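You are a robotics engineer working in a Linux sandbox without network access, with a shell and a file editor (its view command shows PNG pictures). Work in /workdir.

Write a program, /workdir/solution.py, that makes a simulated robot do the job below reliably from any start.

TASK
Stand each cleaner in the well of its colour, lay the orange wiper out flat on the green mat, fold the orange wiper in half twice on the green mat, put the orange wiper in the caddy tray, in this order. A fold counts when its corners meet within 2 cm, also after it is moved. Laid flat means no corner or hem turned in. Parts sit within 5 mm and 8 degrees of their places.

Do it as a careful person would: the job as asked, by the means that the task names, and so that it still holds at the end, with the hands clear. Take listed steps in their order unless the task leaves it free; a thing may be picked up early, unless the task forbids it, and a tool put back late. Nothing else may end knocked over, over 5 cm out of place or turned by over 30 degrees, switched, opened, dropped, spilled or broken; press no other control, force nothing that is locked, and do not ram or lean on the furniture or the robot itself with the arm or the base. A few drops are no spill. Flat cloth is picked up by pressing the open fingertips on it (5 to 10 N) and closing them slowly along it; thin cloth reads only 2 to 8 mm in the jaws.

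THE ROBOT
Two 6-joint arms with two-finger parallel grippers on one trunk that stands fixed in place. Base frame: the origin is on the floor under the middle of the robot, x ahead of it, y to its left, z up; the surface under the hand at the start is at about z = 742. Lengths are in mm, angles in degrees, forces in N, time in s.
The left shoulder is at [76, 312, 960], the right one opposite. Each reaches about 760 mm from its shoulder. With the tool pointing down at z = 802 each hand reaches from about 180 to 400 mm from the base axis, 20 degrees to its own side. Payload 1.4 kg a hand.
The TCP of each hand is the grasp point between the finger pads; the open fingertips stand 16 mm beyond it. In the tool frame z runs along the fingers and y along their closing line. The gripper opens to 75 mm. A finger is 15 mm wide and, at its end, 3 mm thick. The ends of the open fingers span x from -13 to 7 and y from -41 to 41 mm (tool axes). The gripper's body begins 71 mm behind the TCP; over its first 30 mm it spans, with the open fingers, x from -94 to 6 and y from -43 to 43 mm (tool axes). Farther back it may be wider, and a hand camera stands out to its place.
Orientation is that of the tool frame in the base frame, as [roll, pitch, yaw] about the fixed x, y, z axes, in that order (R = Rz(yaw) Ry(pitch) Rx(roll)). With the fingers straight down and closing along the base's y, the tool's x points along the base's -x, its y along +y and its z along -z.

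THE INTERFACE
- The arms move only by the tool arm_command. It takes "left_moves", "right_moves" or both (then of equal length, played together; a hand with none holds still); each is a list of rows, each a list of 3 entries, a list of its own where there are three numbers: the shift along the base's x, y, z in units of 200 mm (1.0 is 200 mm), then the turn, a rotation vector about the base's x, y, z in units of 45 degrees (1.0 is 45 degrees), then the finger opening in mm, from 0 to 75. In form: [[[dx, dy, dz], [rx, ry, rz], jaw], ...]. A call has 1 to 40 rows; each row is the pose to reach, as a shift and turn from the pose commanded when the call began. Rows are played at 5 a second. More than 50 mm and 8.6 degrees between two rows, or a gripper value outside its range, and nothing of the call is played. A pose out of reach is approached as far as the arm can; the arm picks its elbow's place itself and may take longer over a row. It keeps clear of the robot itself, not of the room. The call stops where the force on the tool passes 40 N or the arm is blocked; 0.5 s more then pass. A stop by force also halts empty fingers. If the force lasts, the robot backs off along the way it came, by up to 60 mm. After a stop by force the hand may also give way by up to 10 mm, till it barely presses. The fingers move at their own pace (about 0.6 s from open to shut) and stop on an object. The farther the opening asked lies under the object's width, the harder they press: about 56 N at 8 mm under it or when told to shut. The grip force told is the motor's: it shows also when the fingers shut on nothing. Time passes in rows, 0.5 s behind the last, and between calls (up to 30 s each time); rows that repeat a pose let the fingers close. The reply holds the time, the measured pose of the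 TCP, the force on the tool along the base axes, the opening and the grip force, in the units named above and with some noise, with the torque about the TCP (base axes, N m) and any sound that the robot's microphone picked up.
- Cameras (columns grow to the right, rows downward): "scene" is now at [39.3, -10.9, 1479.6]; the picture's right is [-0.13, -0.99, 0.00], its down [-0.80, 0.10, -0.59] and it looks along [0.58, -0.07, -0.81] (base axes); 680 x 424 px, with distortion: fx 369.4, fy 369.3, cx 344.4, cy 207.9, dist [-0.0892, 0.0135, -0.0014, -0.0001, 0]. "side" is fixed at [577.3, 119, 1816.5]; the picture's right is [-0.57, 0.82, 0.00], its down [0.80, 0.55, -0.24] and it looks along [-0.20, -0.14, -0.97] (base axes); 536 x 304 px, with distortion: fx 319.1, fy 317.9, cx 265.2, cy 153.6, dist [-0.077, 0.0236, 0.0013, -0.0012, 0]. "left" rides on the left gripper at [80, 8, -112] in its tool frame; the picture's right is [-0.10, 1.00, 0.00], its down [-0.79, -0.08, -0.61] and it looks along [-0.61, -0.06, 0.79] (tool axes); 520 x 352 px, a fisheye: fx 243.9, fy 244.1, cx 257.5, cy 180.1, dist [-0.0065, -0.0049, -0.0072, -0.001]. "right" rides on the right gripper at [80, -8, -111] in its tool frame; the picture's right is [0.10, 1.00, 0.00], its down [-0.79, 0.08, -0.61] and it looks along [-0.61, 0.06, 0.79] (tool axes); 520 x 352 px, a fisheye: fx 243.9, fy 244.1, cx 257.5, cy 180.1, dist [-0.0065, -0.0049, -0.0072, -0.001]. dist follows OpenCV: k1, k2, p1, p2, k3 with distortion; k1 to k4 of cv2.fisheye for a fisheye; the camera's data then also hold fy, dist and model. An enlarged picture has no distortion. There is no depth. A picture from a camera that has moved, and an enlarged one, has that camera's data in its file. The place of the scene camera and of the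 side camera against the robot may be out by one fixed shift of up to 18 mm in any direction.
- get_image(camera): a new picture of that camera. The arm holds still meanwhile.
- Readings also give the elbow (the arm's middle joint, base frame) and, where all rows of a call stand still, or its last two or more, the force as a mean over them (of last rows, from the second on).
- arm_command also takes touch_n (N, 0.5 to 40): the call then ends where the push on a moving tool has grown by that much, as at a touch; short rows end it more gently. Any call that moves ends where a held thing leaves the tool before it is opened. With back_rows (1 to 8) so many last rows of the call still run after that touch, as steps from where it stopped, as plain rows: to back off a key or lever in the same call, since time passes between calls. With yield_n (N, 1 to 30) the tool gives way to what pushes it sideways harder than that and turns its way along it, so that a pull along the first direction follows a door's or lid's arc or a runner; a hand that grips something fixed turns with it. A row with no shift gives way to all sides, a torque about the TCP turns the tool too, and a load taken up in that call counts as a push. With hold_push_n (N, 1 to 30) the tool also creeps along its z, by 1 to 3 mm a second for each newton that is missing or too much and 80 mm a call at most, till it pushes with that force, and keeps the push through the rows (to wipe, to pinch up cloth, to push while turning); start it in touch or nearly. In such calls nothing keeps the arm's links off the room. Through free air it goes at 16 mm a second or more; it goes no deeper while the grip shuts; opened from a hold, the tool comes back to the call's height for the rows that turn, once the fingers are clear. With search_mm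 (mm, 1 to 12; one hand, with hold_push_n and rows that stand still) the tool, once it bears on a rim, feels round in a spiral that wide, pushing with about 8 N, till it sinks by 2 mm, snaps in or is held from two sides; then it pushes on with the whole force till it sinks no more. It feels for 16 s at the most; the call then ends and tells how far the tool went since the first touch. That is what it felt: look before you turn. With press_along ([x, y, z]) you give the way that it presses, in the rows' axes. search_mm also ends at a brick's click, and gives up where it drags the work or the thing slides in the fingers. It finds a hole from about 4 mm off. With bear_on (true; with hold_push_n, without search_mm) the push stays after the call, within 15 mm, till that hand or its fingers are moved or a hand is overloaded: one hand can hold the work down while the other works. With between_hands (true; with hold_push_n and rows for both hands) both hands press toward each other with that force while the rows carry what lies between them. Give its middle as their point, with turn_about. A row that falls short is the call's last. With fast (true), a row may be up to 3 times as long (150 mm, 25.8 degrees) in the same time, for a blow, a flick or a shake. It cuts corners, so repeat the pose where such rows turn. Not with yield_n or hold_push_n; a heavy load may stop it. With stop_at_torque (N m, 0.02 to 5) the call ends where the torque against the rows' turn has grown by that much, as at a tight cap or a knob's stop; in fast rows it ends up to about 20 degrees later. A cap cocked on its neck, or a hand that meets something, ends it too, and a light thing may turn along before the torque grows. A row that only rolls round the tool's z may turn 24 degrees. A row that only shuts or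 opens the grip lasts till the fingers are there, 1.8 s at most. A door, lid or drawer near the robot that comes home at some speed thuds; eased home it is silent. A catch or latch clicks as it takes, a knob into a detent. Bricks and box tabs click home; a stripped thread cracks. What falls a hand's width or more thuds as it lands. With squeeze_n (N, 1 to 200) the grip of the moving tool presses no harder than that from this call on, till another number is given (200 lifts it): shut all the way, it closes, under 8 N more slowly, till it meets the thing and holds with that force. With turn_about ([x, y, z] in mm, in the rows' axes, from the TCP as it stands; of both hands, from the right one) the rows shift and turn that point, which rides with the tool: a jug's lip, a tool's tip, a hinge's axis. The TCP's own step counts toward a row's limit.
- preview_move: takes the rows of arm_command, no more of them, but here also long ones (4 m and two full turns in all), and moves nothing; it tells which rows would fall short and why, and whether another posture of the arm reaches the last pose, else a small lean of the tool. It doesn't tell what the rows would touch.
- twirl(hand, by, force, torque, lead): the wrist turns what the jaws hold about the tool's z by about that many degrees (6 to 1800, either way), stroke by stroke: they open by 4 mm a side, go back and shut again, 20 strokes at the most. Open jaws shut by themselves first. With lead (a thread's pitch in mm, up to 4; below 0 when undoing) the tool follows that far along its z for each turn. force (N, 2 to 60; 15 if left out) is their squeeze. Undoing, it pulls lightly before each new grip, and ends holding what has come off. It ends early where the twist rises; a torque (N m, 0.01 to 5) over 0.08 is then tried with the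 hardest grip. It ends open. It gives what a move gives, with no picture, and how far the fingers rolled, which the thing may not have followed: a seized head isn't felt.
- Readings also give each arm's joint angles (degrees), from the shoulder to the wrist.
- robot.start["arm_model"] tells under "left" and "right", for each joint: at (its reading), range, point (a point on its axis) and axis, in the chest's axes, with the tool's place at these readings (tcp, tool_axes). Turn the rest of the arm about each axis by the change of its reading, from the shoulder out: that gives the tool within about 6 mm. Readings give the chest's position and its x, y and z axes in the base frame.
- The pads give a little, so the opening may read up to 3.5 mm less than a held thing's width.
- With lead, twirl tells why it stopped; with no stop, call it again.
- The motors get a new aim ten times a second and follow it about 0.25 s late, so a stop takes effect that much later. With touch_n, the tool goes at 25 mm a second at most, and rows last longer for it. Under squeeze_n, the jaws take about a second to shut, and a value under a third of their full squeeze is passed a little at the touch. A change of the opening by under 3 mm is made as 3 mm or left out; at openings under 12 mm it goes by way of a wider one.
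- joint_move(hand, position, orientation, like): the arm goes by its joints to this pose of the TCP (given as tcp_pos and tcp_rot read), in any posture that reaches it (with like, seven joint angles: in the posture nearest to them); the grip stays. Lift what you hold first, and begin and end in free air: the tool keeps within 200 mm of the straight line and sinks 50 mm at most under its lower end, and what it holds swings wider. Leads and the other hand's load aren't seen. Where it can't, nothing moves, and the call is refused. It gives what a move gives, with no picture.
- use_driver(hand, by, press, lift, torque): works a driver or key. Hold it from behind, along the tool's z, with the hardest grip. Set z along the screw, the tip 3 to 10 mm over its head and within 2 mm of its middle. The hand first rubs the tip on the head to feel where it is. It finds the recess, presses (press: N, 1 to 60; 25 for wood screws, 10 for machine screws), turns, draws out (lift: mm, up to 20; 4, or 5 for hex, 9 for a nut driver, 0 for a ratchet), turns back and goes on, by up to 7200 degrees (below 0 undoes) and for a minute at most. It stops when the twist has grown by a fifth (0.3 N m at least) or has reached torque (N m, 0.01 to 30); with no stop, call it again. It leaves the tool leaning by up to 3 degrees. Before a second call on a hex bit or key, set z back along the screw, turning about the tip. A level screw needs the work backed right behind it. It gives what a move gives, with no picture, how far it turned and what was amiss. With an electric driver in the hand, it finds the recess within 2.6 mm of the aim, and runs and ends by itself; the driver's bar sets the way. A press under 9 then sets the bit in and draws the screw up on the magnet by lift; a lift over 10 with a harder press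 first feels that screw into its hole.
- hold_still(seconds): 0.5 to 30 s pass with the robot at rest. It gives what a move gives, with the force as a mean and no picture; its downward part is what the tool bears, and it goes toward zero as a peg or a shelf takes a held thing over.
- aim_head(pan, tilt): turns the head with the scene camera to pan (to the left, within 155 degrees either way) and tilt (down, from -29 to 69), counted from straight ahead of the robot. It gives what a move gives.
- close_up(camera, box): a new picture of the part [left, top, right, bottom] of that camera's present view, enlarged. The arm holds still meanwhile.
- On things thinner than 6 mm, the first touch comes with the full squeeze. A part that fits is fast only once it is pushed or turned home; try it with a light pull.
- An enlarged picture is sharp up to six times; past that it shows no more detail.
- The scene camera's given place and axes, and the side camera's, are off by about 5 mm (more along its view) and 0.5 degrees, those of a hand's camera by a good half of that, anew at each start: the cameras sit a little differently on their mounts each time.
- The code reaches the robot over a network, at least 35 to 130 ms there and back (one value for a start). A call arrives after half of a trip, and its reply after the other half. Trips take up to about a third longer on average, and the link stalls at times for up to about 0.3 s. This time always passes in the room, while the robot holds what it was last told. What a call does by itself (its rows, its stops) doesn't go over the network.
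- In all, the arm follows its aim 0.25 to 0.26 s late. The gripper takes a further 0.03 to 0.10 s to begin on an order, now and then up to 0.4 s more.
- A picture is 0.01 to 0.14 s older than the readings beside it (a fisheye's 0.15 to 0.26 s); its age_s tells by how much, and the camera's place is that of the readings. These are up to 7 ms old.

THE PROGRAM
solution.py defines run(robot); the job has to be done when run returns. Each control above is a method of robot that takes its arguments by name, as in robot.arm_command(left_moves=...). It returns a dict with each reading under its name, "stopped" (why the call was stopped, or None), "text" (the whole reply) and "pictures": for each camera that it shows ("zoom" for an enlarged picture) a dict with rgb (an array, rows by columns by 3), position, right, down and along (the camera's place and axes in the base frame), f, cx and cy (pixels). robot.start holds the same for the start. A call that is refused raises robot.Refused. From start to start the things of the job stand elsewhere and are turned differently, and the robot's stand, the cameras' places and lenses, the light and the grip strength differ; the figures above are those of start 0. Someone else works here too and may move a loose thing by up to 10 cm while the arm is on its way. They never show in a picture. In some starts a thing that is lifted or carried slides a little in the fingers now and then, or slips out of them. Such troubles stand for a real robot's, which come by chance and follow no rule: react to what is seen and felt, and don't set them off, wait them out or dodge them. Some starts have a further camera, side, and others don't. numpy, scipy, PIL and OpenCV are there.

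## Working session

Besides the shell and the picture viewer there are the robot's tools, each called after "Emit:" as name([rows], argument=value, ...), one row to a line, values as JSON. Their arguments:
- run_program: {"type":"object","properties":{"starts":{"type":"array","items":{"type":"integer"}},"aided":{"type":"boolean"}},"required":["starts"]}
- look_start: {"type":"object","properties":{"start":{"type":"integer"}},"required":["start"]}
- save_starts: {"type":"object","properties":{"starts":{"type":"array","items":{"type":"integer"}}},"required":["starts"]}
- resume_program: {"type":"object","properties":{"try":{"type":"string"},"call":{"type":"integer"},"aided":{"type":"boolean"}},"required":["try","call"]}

Start 0 reads:
t: 0.0
left_tcp_pos: [254.0, 471.2, 963.0]
left_tcp_rot: [179.4, 0.0, -179.6]
left_ft_force: [-0.3, -1.0, -0.2]
left_ft_torque: [0.03, -0.01, -0.03]
left_width: 74.9
left_gripper_force: 0.0
left_joint angles: [-35.5, 4.4, 0.0, 103.8, 71.4, 90.5, -35.2]
left_elbow: [93.0, 323.9, 1222.9]
right_tcp_pos: [305.9, -135.8, 963.1]
right_tcp_rot: [-179.8, 0.2, -179.7]
right_ft_force: [-0.9, 0.3, -0.3]
right_ft_torque: [0.05, -0.02, -0.02]
right_width: 74.9
right_gripper_force: 0.0
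right_joint angles: [29.7, 13.3, 0.0, 93.5, 73.1, 90.3, 29.4]
right_elbow: [130.0, -260.0, 1216.9]
chest position: [0.1, -0.0, 960.2]
chest axes: [[1.0, 0.0004, 0.0], [-0.0004, 1.0, 0.0], [0.0, 0.0, 1.0]]
head pan, tilt: [-7.3, 53.9]
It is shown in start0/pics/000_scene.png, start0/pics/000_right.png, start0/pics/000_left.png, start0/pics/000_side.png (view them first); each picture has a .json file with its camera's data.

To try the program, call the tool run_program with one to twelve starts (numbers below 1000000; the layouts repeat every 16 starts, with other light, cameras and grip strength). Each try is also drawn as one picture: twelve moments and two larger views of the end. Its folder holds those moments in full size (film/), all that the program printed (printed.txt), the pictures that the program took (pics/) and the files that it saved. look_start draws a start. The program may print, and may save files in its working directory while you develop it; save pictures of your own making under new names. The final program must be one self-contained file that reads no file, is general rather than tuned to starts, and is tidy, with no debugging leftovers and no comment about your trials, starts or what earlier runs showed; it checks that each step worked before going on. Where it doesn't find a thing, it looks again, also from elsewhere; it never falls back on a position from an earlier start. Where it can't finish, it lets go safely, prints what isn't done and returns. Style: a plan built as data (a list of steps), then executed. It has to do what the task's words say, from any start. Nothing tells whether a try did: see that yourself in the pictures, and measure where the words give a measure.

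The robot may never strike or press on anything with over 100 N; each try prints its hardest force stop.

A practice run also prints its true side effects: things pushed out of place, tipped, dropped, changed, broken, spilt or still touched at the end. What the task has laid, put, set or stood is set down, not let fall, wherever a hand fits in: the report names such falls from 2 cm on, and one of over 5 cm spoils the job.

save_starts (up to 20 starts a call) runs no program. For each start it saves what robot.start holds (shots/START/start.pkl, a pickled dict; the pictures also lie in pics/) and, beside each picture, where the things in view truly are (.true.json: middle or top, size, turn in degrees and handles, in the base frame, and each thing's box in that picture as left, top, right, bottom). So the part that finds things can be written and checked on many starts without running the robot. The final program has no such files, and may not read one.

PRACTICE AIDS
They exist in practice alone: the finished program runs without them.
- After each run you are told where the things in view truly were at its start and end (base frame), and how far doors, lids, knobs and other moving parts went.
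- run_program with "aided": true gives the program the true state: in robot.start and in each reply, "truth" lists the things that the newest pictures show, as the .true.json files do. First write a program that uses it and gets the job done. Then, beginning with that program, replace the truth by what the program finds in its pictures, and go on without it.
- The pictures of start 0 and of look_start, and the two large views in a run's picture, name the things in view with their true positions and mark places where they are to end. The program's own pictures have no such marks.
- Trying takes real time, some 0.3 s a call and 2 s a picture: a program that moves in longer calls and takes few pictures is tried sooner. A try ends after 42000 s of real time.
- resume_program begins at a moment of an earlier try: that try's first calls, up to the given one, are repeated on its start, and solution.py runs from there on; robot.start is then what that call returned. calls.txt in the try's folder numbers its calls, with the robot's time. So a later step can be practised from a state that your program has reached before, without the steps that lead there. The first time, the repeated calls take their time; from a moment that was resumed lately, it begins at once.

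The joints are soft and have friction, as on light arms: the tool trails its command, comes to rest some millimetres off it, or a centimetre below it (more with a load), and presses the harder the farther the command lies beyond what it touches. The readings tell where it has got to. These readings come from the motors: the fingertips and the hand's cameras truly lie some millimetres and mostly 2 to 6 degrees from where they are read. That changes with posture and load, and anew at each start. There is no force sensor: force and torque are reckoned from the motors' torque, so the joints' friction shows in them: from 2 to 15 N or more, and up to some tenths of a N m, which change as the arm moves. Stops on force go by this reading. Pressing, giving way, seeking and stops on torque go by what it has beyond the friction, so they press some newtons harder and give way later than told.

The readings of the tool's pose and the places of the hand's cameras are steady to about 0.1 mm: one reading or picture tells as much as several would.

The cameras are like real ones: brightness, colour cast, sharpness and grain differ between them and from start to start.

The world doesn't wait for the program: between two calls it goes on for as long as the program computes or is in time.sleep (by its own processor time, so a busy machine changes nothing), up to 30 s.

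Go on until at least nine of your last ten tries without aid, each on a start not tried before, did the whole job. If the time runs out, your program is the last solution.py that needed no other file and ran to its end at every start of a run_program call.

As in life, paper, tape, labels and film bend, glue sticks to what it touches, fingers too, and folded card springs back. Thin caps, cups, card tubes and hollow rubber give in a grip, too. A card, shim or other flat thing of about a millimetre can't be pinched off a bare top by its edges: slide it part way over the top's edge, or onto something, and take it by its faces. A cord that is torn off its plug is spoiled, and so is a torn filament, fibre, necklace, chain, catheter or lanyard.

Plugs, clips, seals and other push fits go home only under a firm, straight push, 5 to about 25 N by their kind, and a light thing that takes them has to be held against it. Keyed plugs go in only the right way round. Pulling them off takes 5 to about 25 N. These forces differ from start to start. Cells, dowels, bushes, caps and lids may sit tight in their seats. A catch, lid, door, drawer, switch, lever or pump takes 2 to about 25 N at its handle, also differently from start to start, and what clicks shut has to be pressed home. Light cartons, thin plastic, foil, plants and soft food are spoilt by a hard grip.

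```bash
cd /workdir; ls -laR . | head -60; cat start0/pics/*.json; nproc; free -g; python3 -V
```

```text
.:
total 16
drwxr-xr-x  4 agent agent 4096 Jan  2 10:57 .
drwxr-xr-x 22 root  root  4096 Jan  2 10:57 ..
drwxr-xr-x  2 agent agent 4096 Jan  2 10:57 pics
drwxr-xr-x  3 agent agent 4096 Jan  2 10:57 start0

./pics:
total 8
drwxr-xr-x 2 agent agent 4096 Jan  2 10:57 .
drwxr-xr-x 4 agent agent 4096 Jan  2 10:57 ..

./start0:
total 12
drwxr-xr-x 3 agent agent 4096 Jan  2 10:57 .
drwxr-xr-x 4 agent agent 4096 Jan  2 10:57 ..
drwxr-xr-x 2 agent agent 4096 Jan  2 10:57 pics

./start0/pics:
total 1224
drwxr-xr-x 2 agent agent   4096 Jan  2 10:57 .
drwxr-xr-x 3 agent agent   4096 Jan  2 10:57 ..
-rw-r--r-- 1 agent agent    274 Jan  1  1970 000_left.json
-rw-r--r-- 1 agent agent 280309 Jan  1  1970 000_left.png
-rw-r--r-- 1 agent agent    276 Jan  1  1970 000_right.json
-rw-r--r-- 1 agent agent 270694 Jan  1  1970 000_right.png
-rw-r--r-- 1 agent agent    276 Jan  1  1970 000_scene.json
-rw-r--r-- 1 agent agent 407431 Jan  1  1970 000_scene.png
-rw-r--r-- 1 agent agent    274 Jan  1  1970 000_side.json
-rw-r--r-- 1 agent agent 260866 Jan  1  1970 000_side.png
{"position": [173.5, 477.1, 1075.3], "right": [0.0898, 0.9959, 0.011], "down": [0.7862, -0.0775, 0.6131], "along": [0.6114, -0.0464, -0.7899], "f": 243.9, "cx": 257.5, "cy": 180.1, "fy": 244.1, "dist": [-0.0065, -0.0049, -0.0072, -0.001], "model": "fisheye", "age_s": 0.199}{"position": [224.8, -144.7, 1074.8], "right": [-0.1045, 0.9946, -0.0025], "down": [0.7826, 0.0838, 0.6169], "along": [0.6136, 0.0625, -0.7871], "f": 243.9, "cx": 257.5, "cy": 180.1, "fy": 244.1, "dist": [-0.0065, -0.0049, -0.0072, -0.001], "model": "fisheye", "age_s": 0.187}{"position": [39.3, -10.9, 1479.6], "right": [-0.1267, -0.9919, 0.0], "down":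 [-0.8013, 0.1024, -0.5894], "along": [0.5846, -0.0747, -0.8078], "f": 369.4, "cx": 344.4, "cy": 207.9, "fy": 369.3, "dist": [-0.0892, 0.0135, -0.0014, -0.0001, 0], "model": "radial", "age_s": 0.023}{"position": [577.3, 119.0, 1816.5], "right": [-0.5697, 0.8219, 0.0], "down": [0.7983, 0.5534, -0.2377], "along": [-0.1954, -0.1354, -0.9713], "f": 319.1, "cx": 265.2, "cy": 153.6, "fy": 317.9, "dist": [-0.077, 0.0236, 0.0013, -0.0012, 0], "model": "radial", "age_s": 0.036}2
               total        used        free      shared  buff/cache   available
Mem:               3           0           3           0           0           3
Swap:              0           0           0
Python 3.13.15
```

View /workdir/start0/pics/000_scene.png

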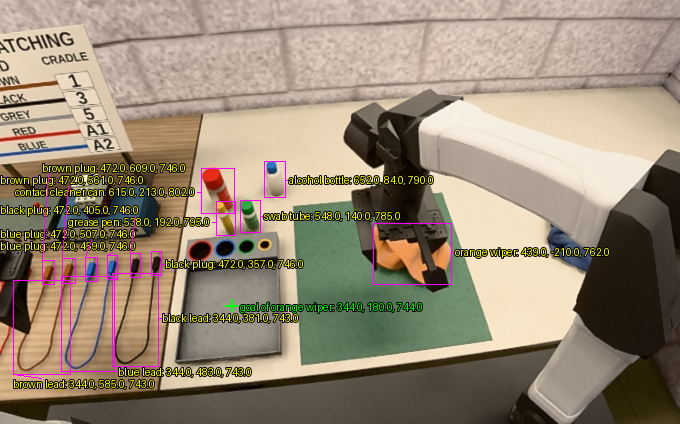

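View /workdir/start0/pics/000_right.png

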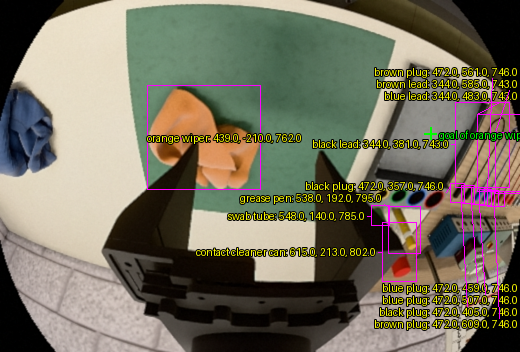

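View /workdir/start0/pics/000_left.png

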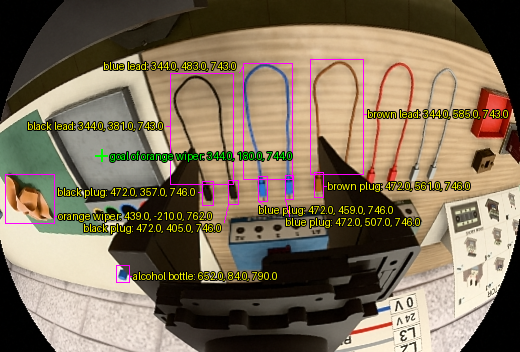

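View /workdir/start0/pics/000_side.png

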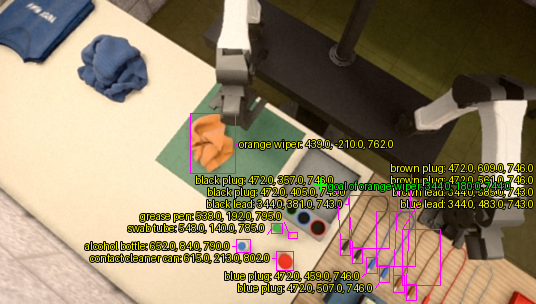

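Emit:
save_starts(starts=[0,1,2,3,4,5,6,7,8,9,10,11,12,13,14,15])

```text
shots/0: start.pkl, pics/000_scene.true.json, pics/000_right.true.json, pics/000_left.true.json, pics/000_side.true.json
shots/1: start.pkl, pics/000_scene.true.json, pics/000_right.true.json, pics/000_left.true.json, pics/000_side.true.json
shots/2: start.pkl, pics/000_scene.true.json, pics/000_right.true.json, pics/000_left.true.json, pics/000_side.true.json
shots/3: start.pkl, pics/000_scene.true.json, pics/000_right.true.json, pics/000_left.true.json, pics/000_side.true.json
shots/4: start.pkl, pics/000_scene.true.json, pics/000_right.true.json, pics/000_left.true.json, pics/000_side.true.json
shots/5: start.pkl, pics/000_scene.true.json, pics/000_right.true.json, pics/000_left.true.json, pics/000_side.true.json
shots/6: start.pkl, pics/000_scene.true.json, pics/000_right.true.json, pics/000_left.true.json, pics/000_side.true.json
shots/7: start.pkl, pics/000_scene.true.json, pics/000_right.true.json, pics/000_left.true.json, pics/000_side.true.json
shots/8: start.pkl, pics/000_scene.true.json, pics/000_right.true.json, pics/000_left.true.json, pics/000_side.true.json
shots/9: start.pkl, pics/000_scene.true.json, pics/000_right.true.json, pics/000_left.true.json, pics/000_side.true.json
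shots/10: start.pkl, pics/000_scene.true.json, pics/000_right.true.json, pics/000_left.true.json, pics/000_side.true.json
shots/11: start.pkl, pics/000_scene.true.json, pics/000_right.true.json, pics/000_left.true.json, pics/000_side.true.json
shots/12: start.pkl, pics/000_scene.true.json, pics/000_right.true.json, pics/000_left.true.json, pics/000_side.true.json
shots/13: start.pkl, pics/000_scene.true.json, pics/000_right.true.json, pics/000_left.true.json, pics/000_side.true.json
shots/14: start.pkl, pics/000_scene.true.json, pics/000_right.true.json, pics/000_left.true.json, pics/000_side.true.json
shots/15: start.pkl, pics/000_scene.true.json, pics/000_right.true.json, pics/000_left.true.json, pics/000_side.true.json
```

```bash
cd /workdir; ls shots/0 shots/0/pics; cat shots/0/pics/000_scene.true.json; echo; python3 -c "
import pickle
s=pickle.load(open('shots/0/start.pkl','rb'))
for k,v in s.items():
    if k=='pictures':
        for c,p in v.items(): print(c,{a:(b if a!='rgb' else b.shape) for a,b in p.items()})
    else: print(k,':',v)
"; pip list 2>/dev/null
```

```text
shots/0:
pics
start.pkl

shots/0/pics:
000_left.json
000_left.png
000_left.true.json
000_right.json
000_right.png
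000_right.true.json
000_scene.json
000_scene.png
000_scene.true.json
000_side.json
000_side.png
000_side.true.json
{"time_s": 0.0, "things": [{"name": "contact cleaner can", "centre": [615.0, 213.0, 802.0], "size": [44.0, 44.0, 125.0], "yaw": 18.0, "tilt": 0, "foot_top_z": [740.0, 865.0], "box": [201, 168, 234, 213]}, {"name": "alcohol bottle", "centre": [652.0, 84.0, 790.0], "size": [38.0, 38.0, 100.0], "yaw": 108.0, "tilt": 0, "foot_top_z": [740.0, 840.0], "box": [264, 161, 285, 197]}, {"name": "swab tube", "centre": [548.0, 140.0, 785.0], "size": [30.0, 30.0, 90.0], "yaw": -62.0, "tilt": 0, "foot_top_z": [740.0, 830.0], "box": [240, 200, 260, 232]}, {"name": "grease pen", "centre": [538.0, 192.0, 795.0], "size": [20.0, 20.0, 110.0], "yaw": -80.0, "tilt": 0, "foot_top_z": [740.0, 850.0], "box": [216, 201, 235, 235]}, {"name": "orange wiper", "centre": [439.0, -210.0, 762.0], "corners": [[341.0, -248.0, 756.0], [426.0, -303.0, 745.0], [526.0, -153.0, 743.0], [414.0, -125.0, 751.0]], "top_z": 802.0, "own_corners": [[526.0, -153.0, 743.0], [497.0, -240.0, 743.0], [386.0, -220.0, 743.0], [422.0, -128.0, 752.0]], "lies_open": 0.26, "box": [373, 223, 451, 284]}, {"name": "green mat", "top": [410.0, -145.0, 742.0], "size": [376.0, 376.0], "yaw": 90.0}, {"name": "caddy tray", "top": [344.0, 180.0, 744.0], "size": [192.0, 192.0], "yaw": 90.0}, {"name": "blue lead", "centre": [344.0, 483.0, 743.0], "corners": [[264.0, 505.0, 742.0], [265.0, 462.0, 742.0], [445.0, 459.0, 746.0], [445.0, 507.0, 746.0]], "top_z": 746.0, "box": [61, 276, 114, 371]}, {"name": "black lead", "centre": [344.0, 381.0, 743.0], "corners": [[261.0, 399.0, 742.0], [273.0, 355.0, 742.0], [445.0, 357.0, 746.0], [445.0, 405.0, 746.0]], "top_z": 746.0, "box": [112, 273, 158, 366]}, {"name": "brown lead", "centre":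 [344.0, 585.0, 743.0], "corners": [[260.0, 603.0, 742.0], [272.0, 559.0, 742.0], [445.0, 561.0, 746.0], [445.0, 609.0, 746.0]], "top_z": 746.0, "box": [13, 280, 70, 374]}, {"name": "blue plug", "centre": [472.0, 459.0, 746.0], "size": [13.0, 13.0, 58.0], "yaw": -90.0, "tilt": 90, "foot_top_z": [740.0, 753.0], "box": [107, 255, 117, 279]}, {"name": "blue plug", "centre": [472.0, 507.0, 746.0], "size": [13.0, 13.0, 58.0], "yaw": -90.0, "tilt": 90, "foot_top_z": [740.0, 753.0], "box": [85, 257, 97, 281]}, {"name": "black plug", "centre": [472.0, 405.0, 746.0], "size": [13.0, 13.0, 58.0], "yaw": -90.0, "tilt": 90, "foot_top_z": [740.0, 753.0], "box": [130, 253, 140, 277]}, {"name": "brown plug", "centre": [472.0, 561.0, 746.0], "size": [13.0, 13.0, 58.0], "yaw": -90.0, "tilt": 90, "foot_top_z": [740.0, 753.0], "box": [62, 258, 75, 283]}, {"name": "black plug", "centre": [472.0, 357.0, 746.0], "size": [13.0, 13.0, 58.0], "yaw": -90.0, "tilt": 90, "foot_top_z": [740.0, 753.0], "box": [151, 251, 161, 275]}, {"name": "brown plug", "centre": [472.0, 609.0, 746.0], "size": [13.0, 13.0, 58.0], "yaw": -90.0, "tilt": 90, "foot_top_z": [740.0, 753.0], "box": [42, 260, 54, 284]}]}
stopped : None
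text : t: 0.0
left_tcp_pos: [254.0, 471.2, 963.0]
left_tcp_rot: [179.4, 0.0, -179.6]
left_ft_force: [-0.3, -1.0, -0.2]
left_ft_torque: [0.03, -0.01, -0.03]
left_width: 74.9
left_gripper_force: 0.0
left_joint angles: [-35.5, 4.4, 0.0, 103.8, 71.4, 90.5, -35.2]
left_elbow: [93.0, 323.9, 1222.9]
right_tcp_pos: [305.9, -135.8, 963.1]
right_tcp_rot: [-179.8, 0.2, -179.7]
right_ft_force: [-0.9, 0.3, -0.3]
right_ft_torque: [0.05, -0.02, -0.02]
right_width: 74.9
right_gripper_force: 0.0
right_joint angles: [29.7, 13.3, 0.0, 93.5, 73.1, 90.3, 29.4]
right_elbow: [130.0, -260.0, 1216.9]
chest position: [0.1, -0.0, 960.2]
chest axes: [[1.0, 0.0004, 0.0], [-0.0004, 1.0, 0.0], [0.0, 0.0, 1.0]]
head pan, tilt: [-7.3, 53.9]
t : 0.0
left_tcp_pos : [254.0, 471.2, 963.0]
left_tcp_rot : [179.4, 0.0, -179.6]
left_ft_force : [-0.3, -1.0, -0.2]
left_ft_torque : [0.03, -0.01, -0.03]
left_width : 74.9
left_gripper_force : 0.0
left_joint angles : [-35.5, 4.4, 0.0, 103.8, 71.4, 90.5, -35.2]
left_elbow : [93.0, 323.9, 1222.9]
right_tcp_pos : [305.9, -135.8, 963.1]
right_tcp_rot : [-179.8, 0.2, -179.7]
right_ft_force : [-0.9, 0.3, -0.3]
right_ft_torque : [0.05, -0.02, -0.02]
right_width : 74.9
right_gripper_force : 0.0
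right_joint angles : [29.7, 13.3, 0.0, 93.5, 73.1, 90.3, 29.4]
right_elbow : [130.0, -260.0, 1216.9]
chest position : [0.1, -0.0, 960.2]
chest axes : [[1.0, 0.0004, 0.0], [-0.0004, 1.0, 0.0], [0.0, 0.0, 1.0]]
head pan, tilt : [-7.3, 53.9]
scene {'position': array([  39.3,  -10.9, 1479.6]), 'right': array([-0.1267, -0.9919,  0.    ]), 'down': array([-0.8013,  0.1024, -0.5894]), 'along': array([ 0.5846, -0.0747, -0.8078]), 'f': 369.4, 'cx': 344.4, 'cy': 207.9, 'fy': 369.3, 'dist': array([-0.0892,  0.0135, -0.0014, -0.0001,  0.    ]), 'model': 'radial', 'age_s': 0.023, 'rgb': (424, 680, 3)}
right {'position': array([ 224.8, -144.7, 1074.8]), 'right': array([-0.1045,  0.9946, -0.0025]), 'down': array([0.7826, 0.0838, 0.6169]), 'along': array([ 0.6136,  0.0625, -0.7871]), 'f': 243.9, 'cx': 257.5, 'cy': 180.1, 'fy': 244.1, 'dist': array([-0.0065, -0.0049, -0.0072, -0.001 ]), 'model': 'fisheye', 'age_s': 0.187, 'rgb': (352, 520, 3)}
left {'position': array([ 173.5,  477.1, 1075.3]), 'right': array([0.0898, 0.9959, 0.011 ]), 'down': array([ 0.7862, -0.0775,  0.6131]), 'along': array([ 0.6114, -0.0464, -0.7899]), 'f': 243.9, 'cx': 257.5, 'cy': 180.1, 'fy': 244.1, 'dist': array([-0.0065, -0.0049, -0.0072, -0.001 ]), 'model': 'fisheye', 'age_s': 0.199, 'rgb': (352, 520, 3)}
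side {'position': array([ 577.3,  119. , 1816.5]), 'right': array([-0.5697,  0.8219,  0.    ]), 'down': array([ 0.7983,  0.5534, -0.2377]), 'along': array([-0.1954, -0.1354, -0.9713]), 'f': 319.1, 'cx': 265.2, 'cy': 153.6, 'fy': 317.9, 'dist': array([-0.077 ,  0.0236,  0.0013, -0.0012,  0.    ]), 'model': 'radial', 'age_s': 0.036, 'rgb': (304, 536, 3)}
arm_model : {'left': {'at': [-35.5, 4.45, 0.0, 103.83, 71.37, 90.46, -35.15], 'range': [[-148.0, 173.0], [-88.0, 118.0], [0.0, 0.0], [2.0, 175.0], [-88.0, 88.0], [2.0, 178.0], [-118.0, 118.0]], 'point': [[60.0, 300.0, -40.9], [76.3, 311.6, 0.0], [76.3, 311.6, 0.0], [93.0, 323.5, 263.2], [297.7, 469.5, 243.4], [330.2, 492.7, 169.6], [298.1, 470.1, 134.1]], 'axis': [[0.0, 0.0, -1.0], [-0.5807, 0.8141, 0.0], [0.0, 0.0, 0.0], [-0.5807, 0.8141, 0.0], [-0.5807, 0.8141, 0.0], [0.8141, 0.5807, 0.0063], [-0.0005, -0.0102, 0.9999]], 'slides': [False, False, False, False, False, False, False], 'tcp': [254.1, 471.2, 3.0], 'tool_axes': [[-1.0, -0.006, -0.0005], [-0.006, 0.9999, 0.0102], [0.0005, 0.0102, -0.9999]]}, 'right': {'at': [29.67, 13.3, 0.0, 93.5, 73.07, 90.26, 29.36], 'range': [[-148.0, 173.0], [-88.0, 118.0], [0.0, 0.0], [2.0, 175.0], [-88.0, 88.0], [2.0, 178.0], [-118.0, 118.0]], 'point': [[60.0, -300.0, -40.9], [77.4, -290.1, 0.0], [77.4, -290.1, 0.0], [130.1, -260.0, 256.9], [349.0, -135.3, 243.6], [383.5, -115.7, 169.6], [349.3, -135.4, 134.3]], 'axis': [[0.0, 0.0, 1.0], [-0.4951, 0.8689, 0.0], [0.0, 0.0, 0.0], [-0.4951, 0.8689, 0.0], [-0.4951, 0.8689, 0.0], [-0.8689, -0.4951, -0.0023], [0.0042, -0.0028, -1.0]], 'slides': [False, False, False, False, False, False, False], 'tcp': [305.8, -136.0, 3.1], 'tool_axes': [[-1.0, -0.0054, -0.0042], [-0.0054, 1.0, -0.0028], [0.0042, -0.0028, -1.0]]}}
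```

```bash
cd /workdir; mkdir -p v; python3 -c "
from PIL import Image
for g in range(4):
    im=Image.new('RGB',(1360,848))
    for i in range(4):
        im.paste(Image.open(f'shots/{g*4+i}/pics/000_scene.png'),((i%2)*680,(i//2)*424))
    im.save(f'v/scenes{g}.png')
"
```

```text
(no output)
```

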